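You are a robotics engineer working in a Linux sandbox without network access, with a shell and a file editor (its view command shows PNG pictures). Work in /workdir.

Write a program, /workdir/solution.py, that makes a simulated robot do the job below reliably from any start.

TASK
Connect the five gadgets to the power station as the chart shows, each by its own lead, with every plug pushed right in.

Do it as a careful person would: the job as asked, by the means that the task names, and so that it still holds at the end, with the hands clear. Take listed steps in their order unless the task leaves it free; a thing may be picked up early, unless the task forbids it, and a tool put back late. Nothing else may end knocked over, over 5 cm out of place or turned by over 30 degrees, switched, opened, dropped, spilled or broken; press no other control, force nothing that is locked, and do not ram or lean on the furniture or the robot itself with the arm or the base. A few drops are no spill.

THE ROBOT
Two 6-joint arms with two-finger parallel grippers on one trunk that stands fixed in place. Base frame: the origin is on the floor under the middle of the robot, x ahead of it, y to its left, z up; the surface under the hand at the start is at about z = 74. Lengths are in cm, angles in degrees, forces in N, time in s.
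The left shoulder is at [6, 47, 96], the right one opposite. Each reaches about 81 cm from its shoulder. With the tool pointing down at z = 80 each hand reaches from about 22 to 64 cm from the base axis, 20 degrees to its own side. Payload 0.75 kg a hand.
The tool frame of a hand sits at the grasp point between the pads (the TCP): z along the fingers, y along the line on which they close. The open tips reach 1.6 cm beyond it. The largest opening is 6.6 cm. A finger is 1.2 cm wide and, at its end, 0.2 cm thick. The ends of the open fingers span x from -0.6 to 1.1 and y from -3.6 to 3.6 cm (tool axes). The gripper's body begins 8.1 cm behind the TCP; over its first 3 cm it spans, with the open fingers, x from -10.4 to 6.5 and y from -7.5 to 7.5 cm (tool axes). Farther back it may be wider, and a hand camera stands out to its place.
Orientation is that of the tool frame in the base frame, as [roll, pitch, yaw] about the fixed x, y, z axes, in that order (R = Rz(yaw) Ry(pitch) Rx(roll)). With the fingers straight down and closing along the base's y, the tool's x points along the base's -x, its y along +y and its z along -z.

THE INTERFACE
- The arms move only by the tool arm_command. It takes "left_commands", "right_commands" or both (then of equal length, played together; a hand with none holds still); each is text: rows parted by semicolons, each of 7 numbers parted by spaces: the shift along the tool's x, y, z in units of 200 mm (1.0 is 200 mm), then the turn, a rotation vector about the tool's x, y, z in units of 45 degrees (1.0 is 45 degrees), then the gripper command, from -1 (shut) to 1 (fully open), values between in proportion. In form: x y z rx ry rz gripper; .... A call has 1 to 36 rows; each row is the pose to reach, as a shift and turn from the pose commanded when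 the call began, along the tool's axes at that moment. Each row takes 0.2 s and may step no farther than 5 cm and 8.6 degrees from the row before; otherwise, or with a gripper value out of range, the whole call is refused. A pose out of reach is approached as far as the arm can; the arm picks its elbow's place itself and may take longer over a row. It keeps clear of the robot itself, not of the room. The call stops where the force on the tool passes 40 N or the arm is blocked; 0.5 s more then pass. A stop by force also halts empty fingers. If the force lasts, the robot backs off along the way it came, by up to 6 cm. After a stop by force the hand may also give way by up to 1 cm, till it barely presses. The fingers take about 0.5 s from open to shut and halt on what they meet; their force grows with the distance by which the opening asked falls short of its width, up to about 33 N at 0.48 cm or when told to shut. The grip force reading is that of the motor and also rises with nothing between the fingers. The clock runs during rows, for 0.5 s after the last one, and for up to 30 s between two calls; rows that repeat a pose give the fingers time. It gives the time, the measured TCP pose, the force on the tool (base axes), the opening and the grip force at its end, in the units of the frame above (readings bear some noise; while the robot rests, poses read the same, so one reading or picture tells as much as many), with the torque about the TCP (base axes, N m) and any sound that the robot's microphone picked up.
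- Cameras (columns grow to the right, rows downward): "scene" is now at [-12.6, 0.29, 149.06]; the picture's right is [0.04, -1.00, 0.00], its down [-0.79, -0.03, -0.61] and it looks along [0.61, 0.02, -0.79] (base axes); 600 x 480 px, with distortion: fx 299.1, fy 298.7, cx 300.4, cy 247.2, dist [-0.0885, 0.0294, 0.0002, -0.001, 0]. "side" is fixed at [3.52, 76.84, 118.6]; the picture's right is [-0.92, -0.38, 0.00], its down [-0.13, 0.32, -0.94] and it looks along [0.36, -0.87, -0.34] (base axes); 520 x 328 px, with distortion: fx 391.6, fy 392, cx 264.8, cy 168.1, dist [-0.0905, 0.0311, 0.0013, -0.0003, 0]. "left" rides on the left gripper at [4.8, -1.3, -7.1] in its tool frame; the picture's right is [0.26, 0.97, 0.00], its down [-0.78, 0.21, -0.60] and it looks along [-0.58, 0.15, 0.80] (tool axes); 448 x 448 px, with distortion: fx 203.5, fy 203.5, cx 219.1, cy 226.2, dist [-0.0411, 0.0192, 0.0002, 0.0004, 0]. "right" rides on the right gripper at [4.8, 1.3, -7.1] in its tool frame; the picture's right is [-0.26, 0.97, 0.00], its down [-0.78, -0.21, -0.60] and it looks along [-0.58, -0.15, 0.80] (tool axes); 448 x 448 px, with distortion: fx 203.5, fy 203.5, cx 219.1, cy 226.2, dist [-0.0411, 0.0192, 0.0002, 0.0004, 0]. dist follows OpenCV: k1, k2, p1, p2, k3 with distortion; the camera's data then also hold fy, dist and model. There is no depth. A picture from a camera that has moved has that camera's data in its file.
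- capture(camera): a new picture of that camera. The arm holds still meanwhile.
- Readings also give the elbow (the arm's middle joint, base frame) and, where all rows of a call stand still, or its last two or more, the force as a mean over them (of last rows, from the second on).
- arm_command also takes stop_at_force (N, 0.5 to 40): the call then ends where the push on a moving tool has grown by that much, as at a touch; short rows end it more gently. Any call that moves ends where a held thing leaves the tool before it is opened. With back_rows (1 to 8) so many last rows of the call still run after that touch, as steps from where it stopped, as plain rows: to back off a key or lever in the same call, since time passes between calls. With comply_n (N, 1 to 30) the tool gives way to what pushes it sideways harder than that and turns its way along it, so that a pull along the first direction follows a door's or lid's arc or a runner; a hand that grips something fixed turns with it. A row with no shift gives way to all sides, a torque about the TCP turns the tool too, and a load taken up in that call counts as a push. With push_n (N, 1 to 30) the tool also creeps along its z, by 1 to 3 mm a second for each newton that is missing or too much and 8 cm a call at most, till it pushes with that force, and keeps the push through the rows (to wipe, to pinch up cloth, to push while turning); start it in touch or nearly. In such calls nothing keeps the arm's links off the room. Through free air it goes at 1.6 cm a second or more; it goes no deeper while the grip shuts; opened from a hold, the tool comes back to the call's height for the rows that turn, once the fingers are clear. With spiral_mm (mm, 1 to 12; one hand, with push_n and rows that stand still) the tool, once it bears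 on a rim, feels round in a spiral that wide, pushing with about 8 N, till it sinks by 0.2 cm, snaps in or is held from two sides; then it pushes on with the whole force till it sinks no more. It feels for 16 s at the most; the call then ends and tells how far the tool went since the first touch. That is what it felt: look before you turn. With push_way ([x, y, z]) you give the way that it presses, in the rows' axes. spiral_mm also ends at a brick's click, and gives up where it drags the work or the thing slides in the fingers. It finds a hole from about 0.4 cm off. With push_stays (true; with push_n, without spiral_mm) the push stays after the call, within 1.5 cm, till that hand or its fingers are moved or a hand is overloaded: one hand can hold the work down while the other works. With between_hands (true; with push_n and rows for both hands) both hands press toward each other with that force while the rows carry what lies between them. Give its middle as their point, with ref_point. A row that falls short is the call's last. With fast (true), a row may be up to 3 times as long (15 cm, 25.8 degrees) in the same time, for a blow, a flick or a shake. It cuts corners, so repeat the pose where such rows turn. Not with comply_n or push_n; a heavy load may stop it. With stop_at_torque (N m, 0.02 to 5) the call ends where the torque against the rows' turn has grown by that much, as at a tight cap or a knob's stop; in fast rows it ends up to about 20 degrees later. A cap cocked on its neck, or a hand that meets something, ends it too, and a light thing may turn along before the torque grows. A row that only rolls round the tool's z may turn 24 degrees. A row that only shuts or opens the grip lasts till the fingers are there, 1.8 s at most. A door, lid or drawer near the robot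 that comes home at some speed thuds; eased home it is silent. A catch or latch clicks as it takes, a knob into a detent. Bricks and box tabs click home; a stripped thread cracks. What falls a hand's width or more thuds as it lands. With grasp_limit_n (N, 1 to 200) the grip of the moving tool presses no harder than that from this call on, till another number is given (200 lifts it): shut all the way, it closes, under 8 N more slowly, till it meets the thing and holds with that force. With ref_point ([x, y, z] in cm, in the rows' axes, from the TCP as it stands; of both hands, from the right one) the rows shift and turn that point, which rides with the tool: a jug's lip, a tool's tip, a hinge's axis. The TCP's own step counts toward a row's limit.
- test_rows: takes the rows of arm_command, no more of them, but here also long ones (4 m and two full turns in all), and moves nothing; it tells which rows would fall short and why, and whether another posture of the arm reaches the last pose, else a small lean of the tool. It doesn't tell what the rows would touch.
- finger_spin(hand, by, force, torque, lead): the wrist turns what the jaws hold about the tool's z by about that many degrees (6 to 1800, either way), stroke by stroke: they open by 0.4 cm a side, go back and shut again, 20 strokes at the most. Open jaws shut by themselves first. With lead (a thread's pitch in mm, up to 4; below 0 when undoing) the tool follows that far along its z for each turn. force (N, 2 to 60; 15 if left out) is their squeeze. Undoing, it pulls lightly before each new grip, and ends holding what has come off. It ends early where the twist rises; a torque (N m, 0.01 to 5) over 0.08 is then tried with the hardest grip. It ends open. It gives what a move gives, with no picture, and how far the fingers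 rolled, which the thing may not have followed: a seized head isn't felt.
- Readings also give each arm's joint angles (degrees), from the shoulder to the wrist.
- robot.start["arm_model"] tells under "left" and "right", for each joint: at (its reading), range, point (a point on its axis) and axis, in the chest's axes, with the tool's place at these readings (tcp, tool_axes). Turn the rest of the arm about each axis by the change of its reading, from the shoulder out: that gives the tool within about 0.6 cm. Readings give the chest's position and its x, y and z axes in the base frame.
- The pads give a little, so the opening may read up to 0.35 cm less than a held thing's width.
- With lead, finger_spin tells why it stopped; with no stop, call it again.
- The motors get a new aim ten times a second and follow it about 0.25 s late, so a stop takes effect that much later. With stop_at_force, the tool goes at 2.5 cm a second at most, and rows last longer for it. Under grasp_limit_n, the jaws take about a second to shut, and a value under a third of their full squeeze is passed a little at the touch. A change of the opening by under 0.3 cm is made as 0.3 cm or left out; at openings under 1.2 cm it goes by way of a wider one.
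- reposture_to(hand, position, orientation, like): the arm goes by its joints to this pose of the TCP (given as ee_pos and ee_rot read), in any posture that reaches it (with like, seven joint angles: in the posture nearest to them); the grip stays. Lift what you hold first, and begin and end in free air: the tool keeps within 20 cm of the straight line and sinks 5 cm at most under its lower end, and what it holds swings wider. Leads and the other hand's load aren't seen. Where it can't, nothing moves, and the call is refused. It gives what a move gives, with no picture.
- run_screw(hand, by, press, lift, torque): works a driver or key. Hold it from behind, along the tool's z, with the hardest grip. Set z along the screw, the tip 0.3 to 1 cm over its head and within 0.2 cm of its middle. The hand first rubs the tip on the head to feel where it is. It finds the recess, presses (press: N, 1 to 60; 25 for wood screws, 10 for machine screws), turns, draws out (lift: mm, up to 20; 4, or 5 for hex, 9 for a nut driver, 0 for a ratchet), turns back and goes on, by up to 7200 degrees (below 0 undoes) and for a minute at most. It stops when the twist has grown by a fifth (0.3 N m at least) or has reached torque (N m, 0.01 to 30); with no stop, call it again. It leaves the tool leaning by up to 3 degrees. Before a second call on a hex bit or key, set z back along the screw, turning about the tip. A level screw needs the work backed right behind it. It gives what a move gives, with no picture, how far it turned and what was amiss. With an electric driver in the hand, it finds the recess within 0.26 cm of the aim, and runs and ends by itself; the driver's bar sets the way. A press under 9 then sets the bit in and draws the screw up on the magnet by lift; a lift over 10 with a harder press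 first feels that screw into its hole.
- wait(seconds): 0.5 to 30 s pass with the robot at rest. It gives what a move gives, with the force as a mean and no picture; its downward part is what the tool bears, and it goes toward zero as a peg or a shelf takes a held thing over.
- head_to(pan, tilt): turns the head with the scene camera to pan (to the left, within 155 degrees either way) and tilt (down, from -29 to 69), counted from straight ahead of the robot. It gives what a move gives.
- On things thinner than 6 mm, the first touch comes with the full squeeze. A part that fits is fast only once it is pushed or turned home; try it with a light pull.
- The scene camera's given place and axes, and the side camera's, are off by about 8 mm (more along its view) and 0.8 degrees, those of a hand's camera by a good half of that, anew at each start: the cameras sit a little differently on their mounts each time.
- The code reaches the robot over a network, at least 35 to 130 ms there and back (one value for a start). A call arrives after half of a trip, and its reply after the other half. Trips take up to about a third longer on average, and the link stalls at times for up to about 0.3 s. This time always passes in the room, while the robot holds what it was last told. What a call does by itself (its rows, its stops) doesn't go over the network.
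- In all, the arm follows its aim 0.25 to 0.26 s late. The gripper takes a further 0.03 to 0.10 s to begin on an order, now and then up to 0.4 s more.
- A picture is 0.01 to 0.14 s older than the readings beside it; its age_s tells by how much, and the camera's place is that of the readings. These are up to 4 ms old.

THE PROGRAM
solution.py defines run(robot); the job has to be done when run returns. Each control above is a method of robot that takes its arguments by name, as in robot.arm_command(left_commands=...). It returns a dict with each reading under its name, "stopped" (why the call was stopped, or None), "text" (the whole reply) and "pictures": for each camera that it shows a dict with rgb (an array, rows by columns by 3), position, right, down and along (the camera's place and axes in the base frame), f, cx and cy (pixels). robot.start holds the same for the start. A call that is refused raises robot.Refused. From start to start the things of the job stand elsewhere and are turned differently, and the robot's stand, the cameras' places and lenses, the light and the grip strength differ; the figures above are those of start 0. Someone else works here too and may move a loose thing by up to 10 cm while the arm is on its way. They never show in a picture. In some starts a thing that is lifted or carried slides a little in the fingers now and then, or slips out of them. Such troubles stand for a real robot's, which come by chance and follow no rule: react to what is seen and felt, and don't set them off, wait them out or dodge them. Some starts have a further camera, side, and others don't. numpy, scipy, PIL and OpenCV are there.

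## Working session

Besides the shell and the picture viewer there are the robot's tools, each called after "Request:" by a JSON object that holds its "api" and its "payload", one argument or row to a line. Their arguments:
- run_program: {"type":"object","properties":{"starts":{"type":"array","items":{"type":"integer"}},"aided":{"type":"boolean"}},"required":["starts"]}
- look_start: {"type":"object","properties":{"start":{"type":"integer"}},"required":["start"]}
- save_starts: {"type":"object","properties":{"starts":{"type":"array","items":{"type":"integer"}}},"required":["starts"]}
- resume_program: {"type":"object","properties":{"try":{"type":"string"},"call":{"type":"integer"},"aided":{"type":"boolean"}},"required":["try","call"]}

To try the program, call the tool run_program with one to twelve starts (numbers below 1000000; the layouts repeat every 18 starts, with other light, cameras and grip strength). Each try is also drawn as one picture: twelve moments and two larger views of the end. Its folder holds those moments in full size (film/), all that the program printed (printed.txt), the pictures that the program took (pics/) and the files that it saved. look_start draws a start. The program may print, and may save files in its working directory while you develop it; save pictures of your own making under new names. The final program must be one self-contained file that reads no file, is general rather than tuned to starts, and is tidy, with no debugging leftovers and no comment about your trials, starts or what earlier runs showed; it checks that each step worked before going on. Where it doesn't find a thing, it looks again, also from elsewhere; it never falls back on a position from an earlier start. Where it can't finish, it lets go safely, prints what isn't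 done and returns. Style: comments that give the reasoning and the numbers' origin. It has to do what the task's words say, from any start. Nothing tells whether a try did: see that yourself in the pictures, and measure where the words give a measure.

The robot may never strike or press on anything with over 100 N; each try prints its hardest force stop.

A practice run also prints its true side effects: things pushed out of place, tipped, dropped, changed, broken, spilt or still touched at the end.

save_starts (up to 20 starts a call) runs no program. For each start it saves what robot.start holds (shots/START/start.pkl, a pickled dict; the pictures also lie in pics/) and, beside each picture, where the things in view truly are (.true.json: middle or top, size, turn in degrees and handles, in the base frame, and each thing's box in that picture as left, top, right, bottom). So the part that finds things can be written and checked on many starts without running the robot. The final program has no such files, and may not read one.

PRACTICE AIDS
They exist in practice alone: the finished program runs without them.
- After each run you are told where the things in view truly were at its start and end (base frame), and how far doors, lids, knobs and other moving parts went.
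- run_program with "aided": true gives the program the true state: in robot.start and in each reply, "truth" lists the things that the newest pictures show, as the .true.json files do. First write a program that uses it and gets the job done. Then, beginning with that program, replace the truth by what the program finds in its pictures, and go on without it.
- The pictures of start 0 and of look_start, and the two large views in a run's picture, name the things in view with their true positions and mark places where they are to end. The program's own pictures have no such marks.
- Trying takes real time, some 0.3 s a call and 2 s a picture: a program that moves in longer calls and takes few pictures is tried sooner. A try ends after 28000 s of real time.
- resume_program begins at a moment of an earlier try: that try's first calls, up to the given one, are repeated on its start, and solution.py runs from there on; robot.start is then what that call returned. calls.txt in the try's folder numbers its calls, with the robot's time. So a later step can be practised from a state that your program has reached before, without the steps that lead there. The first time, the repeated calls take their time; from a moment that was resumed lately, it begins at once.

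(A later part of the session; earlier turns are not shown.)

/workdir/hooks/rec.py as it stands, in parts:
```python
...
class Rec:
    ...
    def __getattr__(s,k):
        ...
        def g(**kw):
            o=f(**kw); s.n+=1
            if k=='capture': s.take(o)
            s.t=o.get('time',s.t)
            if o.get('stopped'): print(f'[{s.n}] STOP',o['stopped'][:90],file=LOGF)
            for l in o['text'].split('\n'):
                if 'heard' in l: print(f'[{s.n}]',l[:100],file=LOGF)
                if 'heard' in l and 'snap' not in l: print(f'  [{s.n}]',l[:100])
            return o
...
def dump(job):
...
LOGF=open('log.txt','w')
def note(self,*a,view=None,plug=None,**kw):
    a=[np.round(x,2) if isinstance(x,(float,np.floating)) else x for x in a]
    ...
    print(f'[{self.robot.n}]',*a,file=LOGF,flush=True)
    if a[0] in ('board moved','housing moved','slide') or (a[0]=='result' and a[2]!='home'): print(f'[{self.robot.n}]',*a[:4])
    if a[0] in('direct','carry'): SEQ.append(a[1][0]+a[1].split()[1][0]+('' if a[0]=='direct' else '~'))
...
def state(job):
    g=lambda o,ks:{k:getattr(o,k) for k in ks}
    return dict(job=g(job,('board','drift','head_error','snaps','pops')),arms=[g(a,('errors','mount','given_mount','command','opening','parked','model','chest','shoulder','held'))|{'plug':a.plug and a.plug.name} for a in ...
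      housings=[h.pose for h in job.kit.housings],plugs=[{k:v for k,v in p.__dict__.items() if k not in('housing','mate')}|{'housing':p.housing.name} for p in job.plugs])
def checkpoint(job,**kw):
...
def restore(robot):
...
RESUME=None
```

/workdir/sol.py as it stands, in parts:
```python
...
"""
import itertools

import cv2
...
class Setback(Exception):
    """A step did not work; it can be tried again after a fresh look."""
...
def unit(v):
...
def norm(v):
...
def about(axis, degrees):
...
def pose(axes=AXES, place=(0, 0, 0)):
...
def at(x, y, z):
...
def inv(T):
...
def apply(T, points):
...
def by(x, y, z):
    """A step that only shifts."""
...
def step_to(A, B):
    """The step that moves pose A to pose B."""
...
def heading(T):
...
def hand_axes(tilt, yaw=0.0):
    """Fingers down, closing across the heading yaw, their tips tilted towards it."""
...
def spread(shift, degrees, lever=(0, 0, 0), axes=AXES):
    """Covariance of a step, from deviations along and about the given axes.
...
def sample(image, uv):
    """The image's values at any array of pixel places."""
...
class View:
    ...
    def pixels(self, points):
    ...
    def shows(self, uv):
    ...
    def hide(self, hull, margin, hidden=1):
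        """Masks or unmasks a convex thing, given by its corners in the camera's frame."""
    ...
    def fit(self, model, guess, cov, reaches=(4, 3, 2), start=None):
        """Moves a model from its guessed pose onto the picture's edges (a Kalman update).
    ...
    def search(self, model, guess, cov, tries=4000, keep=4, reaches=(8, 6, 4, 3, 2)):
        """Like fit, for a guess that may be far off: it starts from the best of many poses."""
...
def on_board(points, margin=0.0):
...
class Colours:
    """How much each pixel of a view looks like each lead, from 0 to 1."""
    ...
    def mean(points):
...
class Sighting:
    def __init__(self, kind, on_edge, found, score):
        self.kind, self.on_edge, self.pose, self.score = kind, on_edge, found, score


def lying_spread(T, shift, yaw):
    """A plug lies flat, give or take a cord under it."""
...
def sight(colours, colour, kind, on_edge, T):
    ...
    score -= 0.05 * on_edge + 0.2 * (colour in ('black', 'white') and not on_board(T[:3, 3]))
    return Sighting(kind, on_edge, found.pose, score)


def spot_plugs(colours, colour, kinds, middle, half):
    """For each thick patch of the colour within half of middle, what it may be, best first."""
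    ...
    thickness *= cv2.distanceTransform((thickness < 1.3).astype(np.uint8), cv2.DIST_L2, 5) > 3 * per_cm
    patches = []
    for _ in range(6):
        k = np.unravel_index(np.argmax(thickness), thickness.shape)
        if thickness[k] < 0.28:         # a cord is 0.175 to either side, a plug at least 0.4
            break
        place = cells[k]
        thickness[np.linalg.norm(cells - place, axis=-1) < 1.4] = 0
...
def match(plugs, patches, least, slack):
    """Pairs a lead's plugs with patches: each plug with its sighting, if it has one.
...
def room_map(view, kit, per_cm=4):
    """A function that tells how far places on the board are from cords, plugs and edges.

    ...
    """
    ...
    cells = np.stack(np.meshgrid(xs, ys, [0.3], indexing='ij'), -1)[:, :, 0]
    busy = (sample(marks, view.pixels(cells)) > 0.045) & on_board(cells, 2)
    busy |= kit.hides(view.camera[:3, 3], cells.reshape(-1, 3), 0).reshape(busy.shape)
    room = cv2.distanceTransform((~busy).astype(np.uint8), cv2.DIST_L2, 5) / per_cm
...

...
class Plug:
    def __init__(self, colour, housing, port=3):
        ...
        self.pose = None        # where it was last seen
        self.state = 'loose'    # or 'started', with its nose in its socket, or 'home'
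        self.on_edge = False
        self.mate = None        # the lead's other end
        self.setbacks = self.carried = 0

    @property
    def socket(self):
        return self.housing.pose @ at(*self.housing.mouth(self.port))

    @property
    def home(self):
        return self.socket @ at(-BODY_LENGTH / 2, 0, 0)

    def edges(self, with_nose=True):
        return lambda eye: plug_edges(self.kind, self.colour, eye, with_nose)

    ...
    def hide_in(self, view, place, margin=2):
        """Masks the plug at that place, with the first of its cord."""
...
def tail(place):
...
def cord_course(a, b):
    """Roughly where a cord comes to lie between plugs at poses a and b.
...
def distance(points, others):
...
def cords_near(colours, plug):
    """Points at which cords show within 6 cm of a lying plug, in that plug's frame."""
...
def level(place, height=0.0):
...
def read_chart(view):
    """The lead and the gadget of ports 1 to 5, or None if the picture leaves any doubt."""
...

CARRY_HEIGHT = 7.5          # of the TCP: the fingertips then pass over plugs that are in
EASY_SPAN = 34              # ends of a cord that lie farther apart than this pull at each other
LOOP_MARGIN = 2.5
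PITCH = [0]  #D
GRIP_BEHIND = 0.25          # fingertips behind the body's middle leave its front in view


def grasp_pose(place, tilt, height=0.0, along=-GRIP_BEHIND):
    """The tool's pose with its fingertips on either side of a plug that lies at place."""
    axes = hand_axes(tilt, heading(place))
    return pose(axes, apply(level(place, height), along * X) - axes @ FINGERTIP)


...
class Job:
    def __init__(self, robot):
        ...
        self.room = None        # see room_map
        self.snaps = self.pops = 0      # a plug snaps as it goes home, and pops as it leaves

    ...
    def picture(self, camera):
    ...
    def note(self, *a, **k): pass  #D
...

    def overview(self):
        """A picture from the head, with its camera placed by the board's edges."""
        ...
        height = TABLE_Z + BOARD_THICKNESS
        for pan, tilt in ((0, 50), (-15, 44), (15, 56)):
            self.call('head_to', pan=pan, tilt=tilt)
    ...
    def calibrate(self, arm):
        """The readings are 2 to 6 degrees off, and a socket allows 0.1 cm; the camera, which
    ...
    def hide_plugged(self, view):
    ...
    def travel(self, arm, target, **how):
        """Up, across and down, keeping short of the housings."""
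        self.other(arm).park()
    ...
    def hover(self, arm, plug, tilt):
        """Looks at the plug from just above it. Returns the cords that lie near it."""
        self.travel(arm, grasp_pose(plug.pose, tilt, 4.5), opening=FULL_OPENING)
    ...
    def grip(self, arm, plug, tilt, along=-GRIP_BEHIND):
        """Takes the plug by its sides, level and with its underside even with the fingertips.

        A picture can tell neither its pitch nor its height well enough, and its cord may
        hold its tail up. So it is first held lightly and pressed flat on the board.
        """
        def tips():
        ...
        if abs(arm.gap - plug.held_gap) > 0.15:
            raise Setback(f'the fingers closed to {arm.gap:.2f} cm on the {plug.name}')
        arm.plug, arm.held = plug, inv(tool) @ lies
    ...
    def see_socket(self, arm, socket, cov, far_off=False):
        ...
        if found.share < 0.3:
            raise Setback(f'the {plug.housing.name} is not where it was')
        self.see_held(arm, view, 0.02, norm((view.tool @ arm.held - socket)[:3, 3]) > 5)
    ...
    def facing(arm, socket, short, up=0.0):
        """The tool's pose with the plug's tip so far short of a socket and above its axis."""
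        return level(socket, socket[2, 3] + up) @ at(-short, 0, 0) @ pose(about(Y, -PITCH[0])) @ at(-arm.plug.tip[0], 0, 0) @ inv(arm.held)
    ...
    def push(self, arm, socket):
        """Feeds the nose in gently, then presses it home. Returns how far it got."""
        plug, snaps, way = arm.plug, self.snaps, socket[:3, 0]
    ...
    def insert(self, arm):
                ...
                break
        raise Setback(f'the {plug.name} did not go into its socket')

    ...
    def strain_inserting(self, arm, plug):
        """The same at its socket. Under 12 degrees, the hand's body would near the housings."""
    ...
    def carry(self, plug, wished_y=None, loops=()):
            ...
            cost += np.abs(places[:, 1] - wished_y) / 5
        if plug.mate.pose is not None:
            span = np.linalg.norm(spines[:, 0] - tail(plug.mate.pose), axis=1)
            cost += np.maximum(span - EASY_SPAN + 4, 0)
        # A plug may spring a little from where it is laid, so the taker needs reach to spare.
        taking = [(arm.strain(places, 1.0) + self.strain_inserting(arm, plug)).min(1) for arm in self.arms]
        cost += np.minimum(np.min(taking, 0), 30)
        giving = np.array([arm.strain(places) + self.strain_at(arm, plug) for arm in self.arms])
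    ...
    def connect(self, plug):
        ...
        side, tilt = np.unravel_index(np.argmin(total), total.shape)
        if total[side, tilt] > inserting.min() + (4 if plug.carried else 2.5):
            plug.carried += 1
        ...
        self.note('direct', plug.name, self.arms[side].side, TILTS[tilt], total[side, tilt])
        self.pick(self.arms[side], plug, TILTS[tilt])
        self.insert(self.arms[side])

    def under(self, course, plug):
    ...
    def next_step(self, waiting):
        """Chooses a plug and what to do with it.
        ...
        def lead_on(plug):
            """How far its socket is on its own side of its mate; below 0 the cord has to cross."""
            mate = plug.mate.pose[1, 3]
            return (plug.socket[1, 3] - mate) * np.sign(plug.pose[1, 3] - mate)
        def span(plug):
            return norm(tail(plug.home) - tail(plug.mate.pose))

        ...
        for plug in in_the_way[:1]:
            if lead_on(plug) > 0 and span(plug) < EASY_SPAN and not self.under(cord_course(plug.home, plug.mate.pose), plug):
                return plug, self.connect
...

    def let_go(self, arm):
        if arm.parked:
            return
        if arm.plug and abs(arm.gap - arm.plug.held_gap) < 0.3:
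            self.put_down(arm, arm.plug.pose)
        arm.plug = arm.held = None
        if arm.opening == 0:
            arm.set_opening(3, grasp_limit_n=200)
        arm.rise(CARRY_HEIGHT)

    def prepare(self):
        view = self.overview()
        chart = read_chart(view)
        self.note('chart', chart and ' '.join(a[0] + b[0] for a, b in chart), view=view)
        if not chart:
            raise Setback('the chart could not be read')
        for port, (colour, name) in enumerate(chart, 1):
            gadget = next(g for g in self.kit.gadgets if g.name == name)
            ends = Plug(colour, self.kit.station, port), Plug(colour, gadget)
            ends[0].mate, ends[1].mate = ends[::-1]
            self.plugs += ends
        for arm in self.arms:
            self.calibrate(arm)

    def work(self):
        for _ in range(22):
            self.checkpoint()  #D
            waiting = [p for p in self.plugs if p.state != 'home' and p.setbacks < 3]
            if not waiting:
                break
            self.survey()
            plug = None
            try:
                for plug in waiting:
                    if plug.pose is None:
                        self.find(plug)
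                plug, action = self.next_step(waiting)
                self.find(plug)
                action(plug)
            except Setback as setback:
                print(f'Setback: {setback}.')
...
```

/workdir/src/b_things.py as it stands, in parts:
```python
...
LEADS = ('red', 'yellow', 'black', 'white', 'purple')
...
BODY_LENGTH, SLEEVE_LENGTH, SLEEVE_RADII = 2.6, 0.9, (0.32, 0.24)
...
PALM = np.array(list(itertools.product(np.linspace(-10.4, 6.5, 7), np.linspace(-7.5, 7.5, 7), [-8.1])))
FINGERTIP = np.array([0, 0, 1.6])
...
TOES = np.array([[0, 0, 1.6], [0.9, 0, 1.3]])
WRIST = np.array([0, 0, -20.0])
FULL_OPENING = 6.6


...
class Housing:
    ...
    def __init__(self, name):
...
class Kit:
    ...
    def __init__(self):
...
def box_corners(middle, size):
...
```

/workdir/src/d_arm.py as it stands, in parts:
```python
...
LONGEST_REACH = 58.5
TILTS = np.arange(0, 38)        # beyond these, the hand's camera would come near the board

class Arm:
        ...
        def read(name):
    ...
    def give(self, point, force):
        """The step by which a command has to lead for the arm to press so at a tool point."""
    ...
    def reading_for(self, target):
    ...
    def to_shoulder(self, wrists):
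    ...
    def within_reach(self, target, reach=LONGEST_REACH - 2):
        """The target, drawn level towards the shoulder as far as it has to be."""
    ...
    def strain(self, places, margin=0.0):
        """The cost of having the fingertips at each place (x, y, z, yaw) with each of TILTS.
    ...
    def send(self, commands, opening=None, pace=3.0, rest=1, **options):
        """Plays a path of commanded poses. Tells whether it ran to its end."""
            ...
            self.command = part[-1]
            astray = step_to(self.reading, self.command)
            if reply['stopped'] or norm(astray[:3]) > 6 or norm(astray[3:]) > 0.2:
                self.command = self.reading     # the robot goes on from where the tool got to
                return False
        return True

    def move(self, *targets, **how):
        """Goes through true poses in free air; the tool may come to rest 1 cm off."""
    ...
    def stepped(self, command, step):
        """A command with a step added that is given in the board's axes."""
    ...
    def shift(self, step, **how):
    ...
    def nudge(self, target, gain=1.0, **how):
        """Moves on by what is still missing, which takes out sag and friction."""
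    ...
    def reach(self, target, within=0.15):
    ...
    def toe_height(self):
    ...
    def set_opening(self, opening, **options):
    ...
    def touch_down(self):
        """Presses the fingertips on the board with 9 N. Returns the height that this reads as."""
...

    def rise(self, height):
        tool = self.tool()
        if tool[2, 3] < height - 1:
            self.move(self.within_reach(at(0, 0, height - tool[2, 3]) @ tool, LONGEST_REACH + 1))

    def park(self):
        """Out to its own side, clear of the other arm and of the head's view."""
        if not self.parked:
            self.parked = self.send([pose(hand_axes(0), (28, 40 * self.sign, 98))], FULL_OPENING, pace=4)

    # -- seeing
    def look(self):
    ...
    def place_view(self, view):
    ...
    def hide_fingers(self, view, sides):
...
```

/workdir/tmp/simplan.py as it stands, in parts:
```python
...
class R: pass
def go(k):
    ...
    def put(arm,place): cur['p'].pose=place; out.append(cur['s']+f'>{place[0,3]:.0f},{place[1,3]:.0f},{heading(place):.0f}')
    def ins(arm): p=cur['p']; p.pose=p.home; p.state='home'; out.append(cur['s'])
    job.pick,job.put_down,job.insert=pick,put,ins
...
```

```bash
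cd /workdir; python3 - <<'E'
def edit(p,pairs):
    s=open(p).read()
    for a,b in pairs:
        assert s.count(a)==1,(p,s.count(a),a)
        s=s.replace(a,b)
    open(p,'w').write(s)
edit('src/d_arm.py',[('''            astray = step_to(self.reading, self.command)
            if reply['stopped'] or norm(astray[:3]) > 6 or norm(astray[3:]) > 0.2:
                self.command = self.reading     # the robot goes on from where the tool got to
                return False
''','''            if reply['stopped'] or 'out of reach' in reply['text']:
                short = step_to(self.reading, self.command)
                self.command = self.reading     # the robot goes on from where the tool got to
                if reply['stopped'] or norm(short[:3]) > 3 or norm(short[3:]) > 0.1:
                    return False
'''),
('''    def rise(self, height):
        tool = self.tool()
        if tool[2, 3] < height - 1:
            self.move(self.within_reach(at(0, 0, height - tool[2, 3]) @ tool, LONGEST_REACH + 1))
''','''    def raised(self, tool):
        return self.within_reach(at(0, 0, max(CARRY_HEIGHT - tool[2, 3], 0)) @ tool, LONGEST_REACH)
'''),
('''            self.parked = self.send([pose(hand_axes(0), (28, 40 * self.sign, 98))], FULL_OPENING, pace=4)
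''','''            if self.job.board is not None and self.tool()[2, 3] < CARRY_HEIGHT - 1:
                self.send([self.reading_for(self.raised(self.tool()))])
            self.parked = self.send([pose(hand_axes(0), (28, 40 * self.sign, 98))], FULL_OPENING, pace=4)
'''),
('''TILTS = np.arange''','''CARRY_HEIGHT = 7.5              # of the TCP: the fingertips then pass over plugs that are in
TILTS = np.arange'''),
])
edit('src/b_things.py',[('''WRIST = np.array([0, 0, -20.0])
''','''WRIST = np.array([0, 0, -20.0])
TRUNK_SHADOW = 22           # the trunk hides the table from the head up to this x in the base frame
''')])
edit('src/g_job.py',[('''CARRY_HEIGHT = 7.5          # of the TCP: the fingertips then pass over plugs that are in
''',''),('''PITCH = [0]  #D
''',''),
('''    """The tool's pose with its fingertips on either side of a plug that lies at place."""
    axes = hand_axes(tilt, heading(place))
    return pose(axes, apply(level(place, height), along * X) - axes @ FINGERTIP)
''','''    """The tool's pose with its fingertips on either side of a plug at place, and so high."""
    axes = hand_axes(tilt, heading(place))
    x, y, _ = apply(level(place), along * X) - axes @ FINGERTIP
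    return pose(axes, (x, y, height - np.min(TOES @ axes[2])))
'''),
('''        self.snaps = self.pops = 0 ''','''        self.snaps = self.pops = 0 '''),
])
edit('src/f_plug.py',[('''        self.state = 'loose'    # or 'started', with its nose in its socket, or 'home'
        self.on_edge = False
''','''        self.state = 'loose'    # or 'home'
'''),
('''    def edges(self, with_nose=True):''','''    @property
    def place(self):
        """Its pose for planning, whether or not it has been found."""
        return self.home if self.pose is None else self.pose

    def edges(self, with_nose=True):'''),
])
edit('src/e_plugs.py',[('''    def __init__(self, kind, on_edge, found, score):
        self.kind, self.on_edge, self.pose, self.score = kind, on_edge, found, score''','''    def __init__(self, kind, found, score):
        self.kind, self.pose, self.score = kind, found, score'''),
('return Sighting(kind, on_edge, found.pose, score)','return Sighting(kind, found.pose, score)'),
('''    patches = []
    for _ in range(6):
        k = np.unravel_index(np.argmax(thickness), thickness.shape)
        if thickness[k] < 0.28:         # a cord is 0.175 to either side, a plug at least 0.4
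            break
''','''    thickness *= thickness > 0.28       # a cord is 0.175 to either side, a plug at least 0.4
    thickness += (thickness > 0) & on_board(cells)      # these are tried first
    patches = []
    for _ in range(6):
        k = np.unravel_index(np.argmax(thickness), thickness.shape)
        if not thickness[k]:
            break
'''),
('''    busy = (sample(marks, view.pixels(cells)) > 0.045) & on_board(cells, 2)
''','''    uv = view.pixels(cells)
    busy = ((sample(marks, uv) > 0.045) & on_board(cells, 2)) | ~view.shows(uv)
'''),
])
E
cat > src/h_find.py <<'E'

    # -- finding plugs

    def survey(self):
        """Rough places of the loose plugs from the head. Returns all likely ones by colour."""
        view = self.overview()
        to_camera = inv(view.camera)
        trunk = box_corners(np.array([TRUNK_SHADOW - 10, 0, self.board[2, 3]]), (20, 100, 0))
        view.hide(apply(to_camera @ inv(self.board), trunk), 0)
        for arm in self.arms:
            view.hide(apply(to_camera @ arm.tool(), np.vstack([PALM, box_corners(Z, (2, 8, 2))])), 4)
        self.room = room_map(view, self.kit)
        self.hide_plugged(view)
        colours, places = Colours(view, self.kit), {}
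        for colour in LEADS:
            loose = [p for p in self.plugs if p.colour == colour and p.state == 'loose']
            if not loose:
                continue
            patches = spot_plugs(colours, colour, [p.kind for p in loose], (-5, 0), 45)
            places[colour] = [p[0].pose[:2, 3] for p in patches if p[0].score > 0.35]
            for plug, sighting in match(loose, patches, 0.45, 0.3):
                if plug.pose is None or norm((sighting.pose - plug.pose)[:2, 3]) > 1.5:
                    plug.pose = sighting.pose
        self.note('survey', view=view)
        return places

    def look_at(self, place):
        """Holds the fingertips of the arm that reaches best 7 cm over a place, and looks."""
        over = at(min(place[0], 2), place[1], 0)

        def trouble(choice):
            arm, target = choice
            return max(norm(arm.to_shoulder(apply(target, WRIST))), LONGEST_REACH - 3) + arm.parked / 2

        arm, target = min(((arm, grasp_pose(over, tilt, 7, 0)) for tilt in (15, 25)
                           for arm in self.arms), key=trouble)
        self.travel(arm, arm.within_reach(target), opening=FULL_OPENING)
        return self.look(arm)

    def spot(self, view, plug, middle, half):
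        """Looks for the plug around middle, noting its mate too if that shows."""
        self.hide_plugged(view)
        colours = Colours(view, self.kit)
        ends = [p for p in (plug, plug.mate) if p.state == 'loose']
        patches = spot_plugs(colours, plug.colour, [p.kind for p in ends], middle, half)
        for patch in patches: self.note('patch', [(s.kind, round(float(s.score), 2)) for s in patch], patch[0].pose[:3, 3], heading(patch[0].pose))  #D
        # A plug in the open scores 0.8 or more; one that cords hide in part scores less.
        found = dict(match(ends, patches, max(0.6 - 0.07 * plug.setbacks, 0.45), 0.15))
        for end, sighting in found.items():
            if end is plug or sighting.score > 0.7:
                end.pose = sighting.pose
        self.note('spot', view=view, plug=plug)
        return colours if plug in found else None

    def find(self, plug):
        """Looks where the plug was, then where the head sees its colour, then everywhere."""
        def places():
            if plug.pose is not None:
                yield plug.pose[:2, 3]
            yield from self.survey()[plug.colour]
            yield from itertools.product((0, -11), (30, 15, 0, -15, -30))

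        looked = []
        for place in places():
            while all(norm(np.subtract(place, p)) > 3 for p in looked):
                looked.append(place)
                if self.spot(self.look_at(place), plug, place, 10):
                    if norm(plug.pose[:2, 3] - place) <= 3:
                        return
                    place = plug.pose[:2, 3]    # from aside, a raised cord can pass for a plug
        plug.pose = None
        raise Setback(f'the {plug.name} is not to be seen')
E
cat > src/i_grip.py <<'E'

    # -- taking and leaving a plug

    def travel(self, arm, target, **how):
        """Up, across and down, keeping short of the housings."""
        self.other(arm).park()
        way = [arm.raised(T) for T in ([target] if arm.parked else [arm.tool(), target])]
        if len(way) == 2 and abs(way[0][1, 3] - way[1][1, 3]) > 4:
            way[1:1] = [at(min(2 - T[0, 3], 0), 0, 0) @ T for T in way]
        yaws = [np.degrees(np.arctan2(-T[0, 1], T[1, 1])) for T in (arm.tool(), target)]
        if abs(yaws[0] - yaws[1]) > 150:        # the last joint must turn by way of its middle
            middle = len(way) // 2
            way.insert(middle, arm.within_reach(pose(hand_axes(0, np.mean(yaws)), way[middle][:3, 3])))
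        arm.move(*way, target, **how)

    def hover(self, arm, plug, tilt):
        """Looks at the plug from just above it. Returns the cords that lie near it."""
        before = plug.pose
        self.travel(arm, grasp_pose(plug.pose, tilt, 4.5), opening=FULL_OPENING)
        colours = self.spot(self.look(arm), plug, plug.pose[:2, 3], 3)
        if not colours or abs(heading(inv(level(before)) @ level(plug.pose))) > 25:
            raise Setback(f'the {plug.name} no longer lies as it did')
        cords = cords_near(colours, plug)
        self.note('cords', plug.name, int(np.sum(np.all(np.abs(cords) < (1.2, plug.width / 2 + 0.9), 1))), distance(np.outer([-2.4, -1.2, 0, 1.2, 2.2], (1, 0)), cords))
        return cords

    def grip(self, arm, plug, tilt, along=-GRIP_BEHIND):
        """Takes the plug by its sides, level and with its underside even with the fingertips.

        A picture can tell neither its pitch nor its height well enough, and its cord may
        hold it tilted. So it is first held lightly, and pressed flat as the fingers slide down.
        """
        arm.move(grasp_pose(plug.pose, tilt, 3, along), opening=plug.width + 1.2)
        arm.nudge(grasp_pose(plug.pose, tilt, 2, along))
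        view = arm.look()
        found = view.fit(plug.edges(), plug.pose, lying_spread(plug.pose, 0.15, 3))
        self.note('low', found.agreeing, found.visible, step_to(plug.pose, found.pose) * (1, 1, 1, 57, 57, 57), view=view, plug=plug)
        if found.share < 0.25:
            raise Setback(f'the {plug.name} no longer lies as it did')
        plug.pose = found.pose
        for height in (1.3, 0.7, 0.25):
            arm.nudge(grasp_pose(plug.pose, tilt, height, along))
        above = arm.toe_height()  #D
        arm.set_opening(0, grasp_limit_n=3)
        light = arm.gap  #D
        floor = arm.touch_down()
        arm.set_opening(0, grasp_limit_n=200)
        self.note('grip', above, floor, arm.toe_height(), light, arm.gap)
        tool = arm.tool()
        middle = apply(tool, apply(inv(tool), plug.pose[:3, 3]) * (1, 0, 1))
        ahead = unit(np.cross(tool[:3, 1], Z))
        lies = pose(np.c_[ahead, tool[:3, 1], np.cross(ahead, tool[:3, 1])],
                    (*middle[:2], floor + plug.height / 2))
        # The pads read 0.1 cm less than they hold.
        if plug.kind != 'barrel' and abs(arm.gap + 0.1 - plug.height) < 0.1:
            self.tip_over(arm, plug, tilt)
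            raise Setback(f'the {plug.name} stood on its edge')
        if abs(arm.gap - plug.held_gap) > 0.08:
            raise Setback(f'the fingers closed to {arm.gap:.2f} cm on the {plug.name}')
        arm.plug, arm.held = plug, inv(tool) @ lies

    def tip_over(self, arm, plug, tilt):
        """Lets go of a plug with the hand rolled by 40 degrees; it topples from 32 on.

        This is done well short of the housings, and the other way if its cord turns it back.
        """
        place = level(plug.pose)
        place[0, 3] = min(place[0, 3], -5)
        lean = np.sign(place[:3, 1] @ arm.to_shoulder(place[:3, 3])) * (-1) ** plug.tipped
        plug.tipped += 1
        axes = about(place[:3, 0], -40 * lean) @ hand_axes(min(tilt, 15), heading(place))
        target = arm.within_reach(pose(axes, place[:3, 3] + 1.5 * Z - axes @ FINGERTIP))
        self.travel(arm, at(0, 0, 2) @ target, pace=2)
        arm.reach(target)
        arm.set_opening(2.4)
        arm.shift(by(*-5 * axes[:, 2]), pace=1)

    def pick(self, arm, plug, tilt):
        self.hover(arm, plug, tilt)
        self.grip(arm, plug, tilt)
        arm.shift(by(0, 0, 3), pace=1.5)
        self.see_held(arm, arm.look(), 0.2)

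    def see_held(self, arm, view, along, with_nose=True):
        """Refines the held plug's place along the fingers, and makes sure it has not slid."""
        plug = arm.plug
        if abs(arm.gap - plug.held_gap) > 0.15:
            raise Setback(f'the {plug.name} slipped in the fingers')
        guess = view.tool @ arm.held
        arm.hide_fingers(view, [-arm.sign])     # the other finger is behind the plug
        rear = box_corners(np.array([-1.9, 0, -0.2]), (1.4, plug.width, plug.height - 0.4))
        view.hide(apply(inv(view.camera) @ guess, rear), 4, 0)
        model, axes = plug.edges(with_nose), guess[:3, :3]
        found = view.fit(model, guess, spread((along, 0.03, 0.01), (0.3, 0.3, 0.6), axes=axes))
        arm.held = inv(view.tool) @ found.pose
        # Left free, the fit of a plug that sits well wanders by two pixels or gains few edges.
        free = view.search(model, found.pose, spread((0.4, 0.03, 0.3), (0.5, 8, 0.6), axes=axes),
                           2000, 3, (4, 3, 2))
        ends = [view.pixels(apply(f.pose, [plug.tip, -plug.tip])) for f in (found, free)]
        self.note('held', found.agreeing, free.agreeing, found.visible, np.abs(ends[0] - ends[1]).max(), step_to(guess, found.pose) * (1, 1, 1, 57, 57, 57), view=view, plug=plug, held=arm.held)
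        if np.abs(ends[0] - ends[1]).max() > 4 and free.agreeing >= found.agreeing + 9:
            arm.held = inv(view.tool) @ free.pose
            return False
        return True

    def put_down(self, arm, place):
        def tool_for(height):
            return level(place, height + arm.plug.height / 2) @ inv(arm.held)

        self.travel(arm, tool_for(2.5), pace=2)
        for height in (1, 0.15):
            arm.nudge(tool_for(height))
        self.release(arm)

    def release(self, arm):
        plug = arm.plug
        plug.pose = arm.tool() @ arm.held
        arm.plug = arm.held = None
        arm.set_opening(plug.width + 1.3)
        arm.shift(by(-0.5, 0, 5), pace=2)
E
cat > src/j_insert.py <<'E'

    # -- plugging in

    def see_socket(self, view, plug, socket, cov, far_off=False):
        """Improves a socket's pose and its covariance by a hand's picture."""
        self.hide_plugged(view)
        cov = cov + spread((0.025, 0.025, 0.005), 0.15, lever=socket[:3, 3] - view.camera[:3, 3])
        found = (view.search if far_off else view.fit)(plug.socket_edges, socket, cov)
        self.note('socket', found.agreeing, found.visible, step_to(plug.socket, found.pose) * (1, 1, 1, 57, 57, 57), np.sqrt(np.diag(found.cov)[:3]), view=view, plug=plug, socket=found.pose)
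        if found.share < 0.3 and found.visible > 20:
            raise Setback(f'the {plug.housing.name} is not where it was')
        return found.pose, found.cov

    def visit_socket(self, arm, plug, tilt):
        """Holds the open hand over the socket and finds it. Returns the picture too."""
        self.travel(arm, grasp_pose(plug.socket, tilt, plug.socket[2, 3] + 3, -3), opening=FULL_OPENING)
        view = self.look(arm)
        cov = self.drift + spread(0.22, (0.3, 0.3, 1))
        return view, self.see_socket(view, plug, plug.socket, cov, True)[0]

    def feel_socket(self, arm, plug, tilt):
        """The socket's pose, with its height taken from touching the board in front of it.

        Looking down at 45 degrees, the camera can hardly tell lower from farther.
        """
        _, socket = self.visit_socket(arm, plug, tilt)
        spots = [level(socket) @ at(x, y, 0) for y in (0, 1, -1, 2.5, -2.5) for x in (-2.5, -4, -6)]
        spot = spots[np.argmax(np.minimum(self.room(np.array(spots)[:, :2, 3]), 1.6))]
        arm.move(grasp_pose(spot, tilt, 5, 0), grasp_pose(spot, tilt, 2.5, 0), opening=1.3)
        for height in (1.3, 0.5):
            arm.nudge(grasp_pose(spot, tilt, height, 0))
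        height = arm.touch_down() + plug.socket[2, 3]
        self.note('floor', spot[:2, 3] - socket[:2, 3], height - plug.socket[2, 3], height - socket[2, 3])
        arm.shift(by(0, 0, 5), pace=2)
        # If the two disagree by a cord's thickness, the fingers were on a cord.
        return level(socket, height if height < socket[2, 3] + 0.35 else socket[2, 3])

    @staticmethod
    def facing(arm, socket, short, up=0.0):
        """The tool's pose with the plug's tip so far short of a socket and above its axis."""
        return level(socket, socket[2, 3] + up) @ at(-short - arm.plug.tip[0], 0, 0) @ inv(arm.held)

    def approach(self, arm, socket):
        """Brings the plug up to the socket, looking at both. Returns the socket's pose."""
        plug, height = arm.plug, socket[2, 3]
        self.travel(arm, self.facing(arm, socket, 6.5, 3), pace=2)
        arm.move(self.facing(arm, socket, 5.5, 1.2))
        cov = spread((0.15, 0.15, 0.03), (0.3, 0.3, 0.7))
        for short in (4.2, 2.8, 1.6):
            arm.reach(self.facing(arm, socket, short))
            view = arm.look()
            plug.hide_in(view, view.tool @ arm.held)
            socket, cov = self.see_socket(view, plug, socket, cov)
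            # Taking it anew is surer than trusting the picture for how it now sits.
            if not self.see_held(arm, view, 0.02, short > 3) and plug.setbacks < 3:
                raise Setback(f'the {plug.name} slid in the fingers')
        return level(socket, height)

    def line_up(self, arm, socket):
        """Brings the plug's tip to the socket's mouth, always moving forward, so that no joint
        has slack to take up when the push begins."""
        for _ in range(3):
            arm.reach(self.facing(arm, socket, 1.2), 0.12)
            for short in (0.9, 0.65, 0.4, 0.15):
                # Steps that go only part of the way sideways average out the motors' scatter.
                arm.nudge(self.facing(arm, socket, short), np.array([1, .7, .7, .7, .7, .7]))
            if np.all(np.abs(step_to(arm.tool(), self.facing(arm, socket, 0))[1:3]) < 0.1):
                break

    def push(self, arm, socket):
        """Feeds the nose in gently, then presses it home. Returns how far it got."""
        plug, snaps, way = arm.plug, self.snaps, socket[:3, 0]

        def tip():
            return apply(inv(socket) @ arm.tool() @ arm.held, plug.tip)

        def lead(force):
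            return arm.give(arm.held[:3, 3], force * way)

        def follow(command, gone):
            back_in_line = step_to(arm.tool(), self.facing(arm, socket, -tip()[0]))
            return arm.stepped(command, by(*gone * way) + 0.5 * back_in_line)

        depth = tip()[0] + 0.15
        arm.shift(by(*0.25 * way))
        pressing, steady = 0, arm.command
        for force in (2, 4, 6) + (8,) * 12:
            gone, depth = tip()[0] - depth, tip()[0]
            self.note('push', pressing, tip(), step_to(arm.tool(), self.facing(arm, socket, 0))[3:] * 57)
            if (force == pressing and gone < 0.2) or norm(tip()[1:]) > 0.4 or self.snaps > snaps:
                break
            steady = arm.stepped(follow(steady, max(gone, 0)), lead(force - pressing))
            pressing = force
            arm.send([steady], rest=3)
        first = depth
        for force in (15, 18, 21, 24, 27, 30, 33):
            missed = force > 18 and depth < min(first + 0.06, 0.3)
            if self.snaps > snaps or missed or norm(tip()[1:]) > 0.4 or depth > first + 1.6:
                break
            peak = arm.stepped(steady, lead(force - pressing))
            if not arm.send([peak] * 3 + [steady], pace=4.9, rest=1) and self.snaps == snaps:
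                arm.send([steady])
            gone, depth = tip()[0] - depth, tip()[0]
            self.note('push', force, tip(), step_to(arm.tool(), self.facing(arm, socket, 0))[3:] * 57)
            steady = follow(steady, gone)
        self.drift = self.drift + spread((0.2, 0.1, 0), (0, 0, 0.2))
        arm.send([arm.stepped(steady, -lead(pressing))], rest=2)
        result = 'home' if self.snaps > snaps else 'missed' if missed or depth < 0.3 else 'stuck'
        self.note('result', plug.name, result, view=arm.look(), plug=plug, held=arm.held)
        return result

    def insert(self, arm, socket):
        plug = arm.plug
        socket = self.approach(arm, socket)
        # A nose that is a little low rides up into the socket; one that is high wedges.
        for aside, up in ((0, -0.06), (0, 0.08), (0, -0.2), (0.14, -0.06), (-0.14, -0.06)):
            aim = socket @ at(0, aside, up)
            self.line_up(arm, aim)
            self.note('aim', plug.name, aside, up, socket[:3, 3], arm.gap, view=(v := arm.look()), plug=plug, held=arm.held)
            result = self.push(arm, aim)
            if result == 'stuck':       # in a slack grip, the socket sets the plug straight
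                arm.set_opening(0, grasp_limit_n=1)
                arm.set_opening(0, grasp_limit_n=200)
                result = self.push(arm, aim)
            if result == 'home':
                plug.state = 'home'
                return self.release(arm)
            for _ in range(3):
                arm.shift(by(*-0.55 * socket[:3, 0]))
            if result == 'stuck':
                break
        raise Setback(f'the {plug.name} did not go into its socket')

    def inspect(self, plug):
        """Looks at a plug that should be in, and pushes it back if it has worked out a little."""
        strains = np.array([self.strain_inserting(arm, plug) for arm in self.arms])
        side, tilt = np.unravel_index(np.argmin(strains), strains.shape)
        arm, tilt = self.arms[side], TILTS[tilt]
        view, socket = self.visit_socket(arm, plug, tilt)
        arm.place_view(view)
        home = socket @ at(-BODY_LENGTH / 2, 0, 0)
        found = view.search(plug.edges(False), home, spread((0.4, 0.03, 0.02), 1, axes=home[:3, :3]),
                            500, 3, (4, 3, 2))
        out = -(inv(home) @ found.pose)[0, 3]
        plug.pose = found.pose
        self.note('inspect', plug.name, found.agreeing, found.visible, out, view=view, plug=plug, socket=socket)
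        if found.share < 0.3:
            plug.state, plug.pose = 'loose', None
        elif out > 0.35:
            underside = found.pose[2, 3] - plug.height / 2
            arm.move(grasp_pose(found.pose, tilt, underside + 2.5), opening=plug.width + 1)
            for over in (1.3, 0):
                arm.reach(grasp_pose(found.pose, tilt, underside + over), 0.1)
            arm.set_opening(0)
            arm.plug, arm.held = plug, inv(arm.tool()) @ found.pose
            if self.push(arm, socket) != 'home':
                plug.state = 'loose'
                arm.shift(by(*-2 * socket[:3, 0]), pace=0.5)
                raise Setback(f'the {plug.name} did not go back into its socket')
            self.release(arm)
E
python3 - <<'E'
def edit(p,pairs):
    s=open(p).read()
    for a,b in pairs:
        assert s.count(a)==1,(p,s.count(a),a)
        s=s.replace(a,b)
    open(p,'w').write(s)
edit('/workdir/src/f_plug.py',[("self.setbacks = self.carried = 0","self.setbacks = self.carried = self.tipped = 0")])
s=open('/workdir/src/k_plan.py').read()
s=s[:s.index('    def let_go')]+'''    def let_go(self, arm):
        """After a setback: lays back what the arm still holds, and takes the hand away."""
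        if arm.plug and abs(arm.gap - arm.plug.held_gap) < 0.5:
            with contextlib.suppress(Setback):
                self.put_down(arm, arm.plug.pose)
        arm.plug = arm.held = None
        if arm.opening == 0:
            arm.set_opening(3, grasp_limit_n=200)
        arm.park()

    def prepare(self):
        for pan, tilt in HEAD_POSES:
            view = self.overview([(pan, tilt), *HEAD_POSES])
            chart = read_chart(view)
            self.note('chart', chart and ' '.join(a[0] + b[0] for a, b in chart), view=view)
            if chart:
                break
        else:
            raise Setback('the chart could not be read')
        for arm in self.arms:
            self.calibrate(arm)
        for port, (colour, name) in enumerate(chart, 1):
            gadget = next(g for g in self.kit.gadgets if g.name == name)
            ends = Plug(colour, self.kit.station, port), Plug(colour, gadget)
            ends[0].mate, ends[1].mate = ends[::-1]
            self.plugs += ends

    def work(self):
        """Goes on step by step, each from a fresh look, until every plug is seen to be in."""
        for _ in range(MOST_STEPS):
            self.checkpoint()  #D
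            plug = None
            try:
                if not self.plugs:
                    self.prepare()
                waiting = [p for p in self.plugs if p.state == 'loose' and p.setbacks < MOST_SETBACKS]
                unchecked = [p for p in self.plugs if p.state == 'home' and not p.checked]
                if not waiting and not unchecked:
                    return
                self.survey()
                if self.pops or not waiting:
                    for plug in unchecked:
                        self.inspect(plug)
                        plug.checked = True
                    self.pops = 0
                    continue
                for plug in waiting:
                    if plug.pose is None:
                        self.find(plug)
                for other in self.plugs:
                    other.checked = False
                plug, action = self.next_step(waiting)
                self.find(plug)
                action(plug)
            except (Setback, self.robot.Refused) as setback:
                print(f'Setback: {setback}.')
                self.note('Setback', setback)
                if plug:
                    plug.setbacks += 1
                for arm in self.arms:
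                    self.let_go(arm)
'''
open('/workdir/src/k_plan.py','w').write(s)
edit('/workdir/src/k_plan.py',[('''        if plug.mate.pose is not None:
            span = np.linalg.norm(spines[:, 0] - tail(plug.mate.pose), axis=1)
            cost += np.maximum(span - EASY_SPAN + 4, 0)
        # A plug may spring a little from where it is laid, so the taker needs reach to spare.
        taking = [(arm.strain(places, 1.0) + self.strain_inserting(arm, plug)).min(1) for arm in self.arms]
''','''        away = spines[:, 0] - tail(plug.mate.place)
        cost += np.maximum(np.linalg.norm(away, axis=1) - EASY_SPAN + 4, 0)
        # Once let go, a plug may swing to point away from its mate, by some 40 degrees.
        swung = np.c_[places[:, :3], 40 * np.sign(away[:, 1])]
        taking = [(np.maximum(arm.strain(places, 1.0), arm.strain(swung))
                   + self.strain_inserting(arm, plug)).min(1) for arm in self.arms]
'''),
('''        if total[side, tilt] > inserting.min() + (4 if plug.carried else 2.5):''','''        if total[side, tilt] > inserting.min() + 2.5 + 1.5 * plug.carried:'''),
('''        self.pick(self.arms[side], plug, TILTS[tilt])
        self.insert(self.arms[side])
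''','''        arm, tilt = self.arms[side], TILTS[tilt]
        socket = self.feel_socket(arm, plug, tilt)
        self.pick(arm, plug, tilt)
        self.insert(arm, socket)
'''),
("mate = plug.mate.pose[1, 3]","mate = plug.mate.place[1, 3]"),("tail(plug.home) - tail(plug.mate.pose)","tail(plug.home) - tail(plug.mate.place)"),("cord_course(plug.home, plug.mate.pose)","cord_course(plug.home, plug.mate.place)"),
])
edit('/workdir/src/f_plug.py',[("        self.mate = None ","        self.checked = False    # seen to be home since the last plug was moved\n        self.mate = None ")])
edit('/workdir/src/a_geom.py',[("import itertools\n","import contextlib\nimport itertools\n")])
edit('/workdir/src/g_job.py',[("def overview(self):","def overview(self, head_poses=HEAD_POSES):"),("for pan, tilt in ((0, 50), (-15, 44), (15, 56)):","for pan, tilt in head_poses:"),
("LOOP_MARGIN = 2.5\n","LOOP_MARGIN = 2.5\nHEAD_POSES = ((0, 50), (-12, 42), (12, 46))     # pan and tilt; the others are for a second look\nMOST_STEPS, MOST_SETBACKS = 50, 6               # an untroubled job takes about 17 steps\n")])
edit('/workdir/tmp/simplan.py',[("def ins(arm):","job.feel_socket=lambda *a: None\n    def ins(arm,s):")])
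E
cat > hooks/main.py <<'E'

def run(robot):
    t0=time.time()
    job=restore(robot)[0] if RESUME else Job(Rec(robot))
    try:
        job.work()
        for arm in job.arms: arm.park()
    finally:
        dump(job); print(*SEQ); print('real',round(time.time()-t0),'sim',job.robot.t,'calls',job.robot.n,'home',sum(p.state=='home' for p in job.plugs))
E
python3 - <<'E'
s=open('/workdir/hooks/rec.py').read()
s=s.replace("('errors','mount','given_mount',","('sag','errors','mount','given_mount',")
s=s.replace("if 'heard' in l: print(f'[{s.n}]',l[:100],file=LOGF)","if 'heard' in l or 'out of reach' in l: print(f'[{s.n}]',l[:170],file=LOGF)")
s=s.replace("print(f'[{self.robot.n}]',*a[:4])","print(f'[{self.robot.n}]',*a[:3])")
open('/workdir/hooks/rec.py','w').write(s)
E
python3 build.py rec main;  ./py tmp/simplan.py 0 1 3 12; python3 -m pyflakes sol.py 2>/dev/null
```

```text
0 [38. -2.] psR15>-15,-7,0 pwR15 rsR15 rwR15>-5,2,0 rwL15 bsL15>-15,1,0 bwL15 bsR15 ywL15 ysL15 wwR15 wsR15>-15,2,0 wsL15 psR15
1 [44.  4.] psL15>-15,-7,0 pwL37 rsR23 rwR15>-14,2,0 rwL15 bsL15>-15,-2,0 bwL15 bsR15 ywL15 ysL15 wwR15>-11,-2,0 wwL24 wsR15>-15,2,0 wsL15 psR15
3 [43.  3.] psL15>-15,-7,0 pwL15>-3,-4,0 pwR25 rsR15 rwR15>-10,2,0 rwL15 bsL15>-15,-0,0 bwL15 bsR15 ywL15 ysL15 wwR15>-11,-2,0 wwL24 wsR15>-15,2,0 wsL15 psR15
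12 [44. -7.] psR15>-15,-7,0 pwR15 rsR15 rwR15>-10,8,0 rwL23 bsL15>-15,2,0 bwL15>-12,8,0 bwR20 bsR15 ywL37 ysL15 wwR15 wsR15>-14,6,0 wsL16 psR15
```

```bash
cd /workdir; ls; wc -l src/*.py hooks/*.py; cat build.py
```

```text
__pycache__
ba.py
build.py
chart.py
dev.py
dev2.py
dyn.py
fing.py
fing2.py
fing3.py
gt.py
hooks
kin.py
kin2.py
lab.py
pics
py
rect.py
runs
scn.py
shots
sol.py
solution.py
src
start0
tmp
tools.py
vis.py
    99 src/a_geom.py
   216 src/b_things.py
   140 src/c_view.py
   286 src/d_arm.py
   190 src/e_plugs.py
    52 src/f2_chart.py
    95 src/f_plug.py
   162 src/g_job.py
    72 src/h_find.py
   120 src/i_grip.py
   160 src/j_insert.py
   160 src/k_plan.py
    45 hooks/aid.py
    14 hooks/fric.py
     9 hooks/main.py
    35 hooks/plan.py
    16 hooks/pop.py
    26 hooks/px.py
    23 hooks/px0.py
    74 hooks/rec.py
  1994 total
import glob,sys
src=''.join(open(f).read() for f in sorted(glob.glob('/workdir/src/[a-y]*_*.py'),key=lambda f:f.replace('_',' ')))
open('/workdir/sol.py','w').write(src)
if len(sys.argv)>1:
    extra='' if sys.argv[1]=='final' else ''.join(open('/workdir/hooks/'+n+'.py').read() for n in sys.argv[1:])
    open('/workdir/solution.py','w').write(src+extra)
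```

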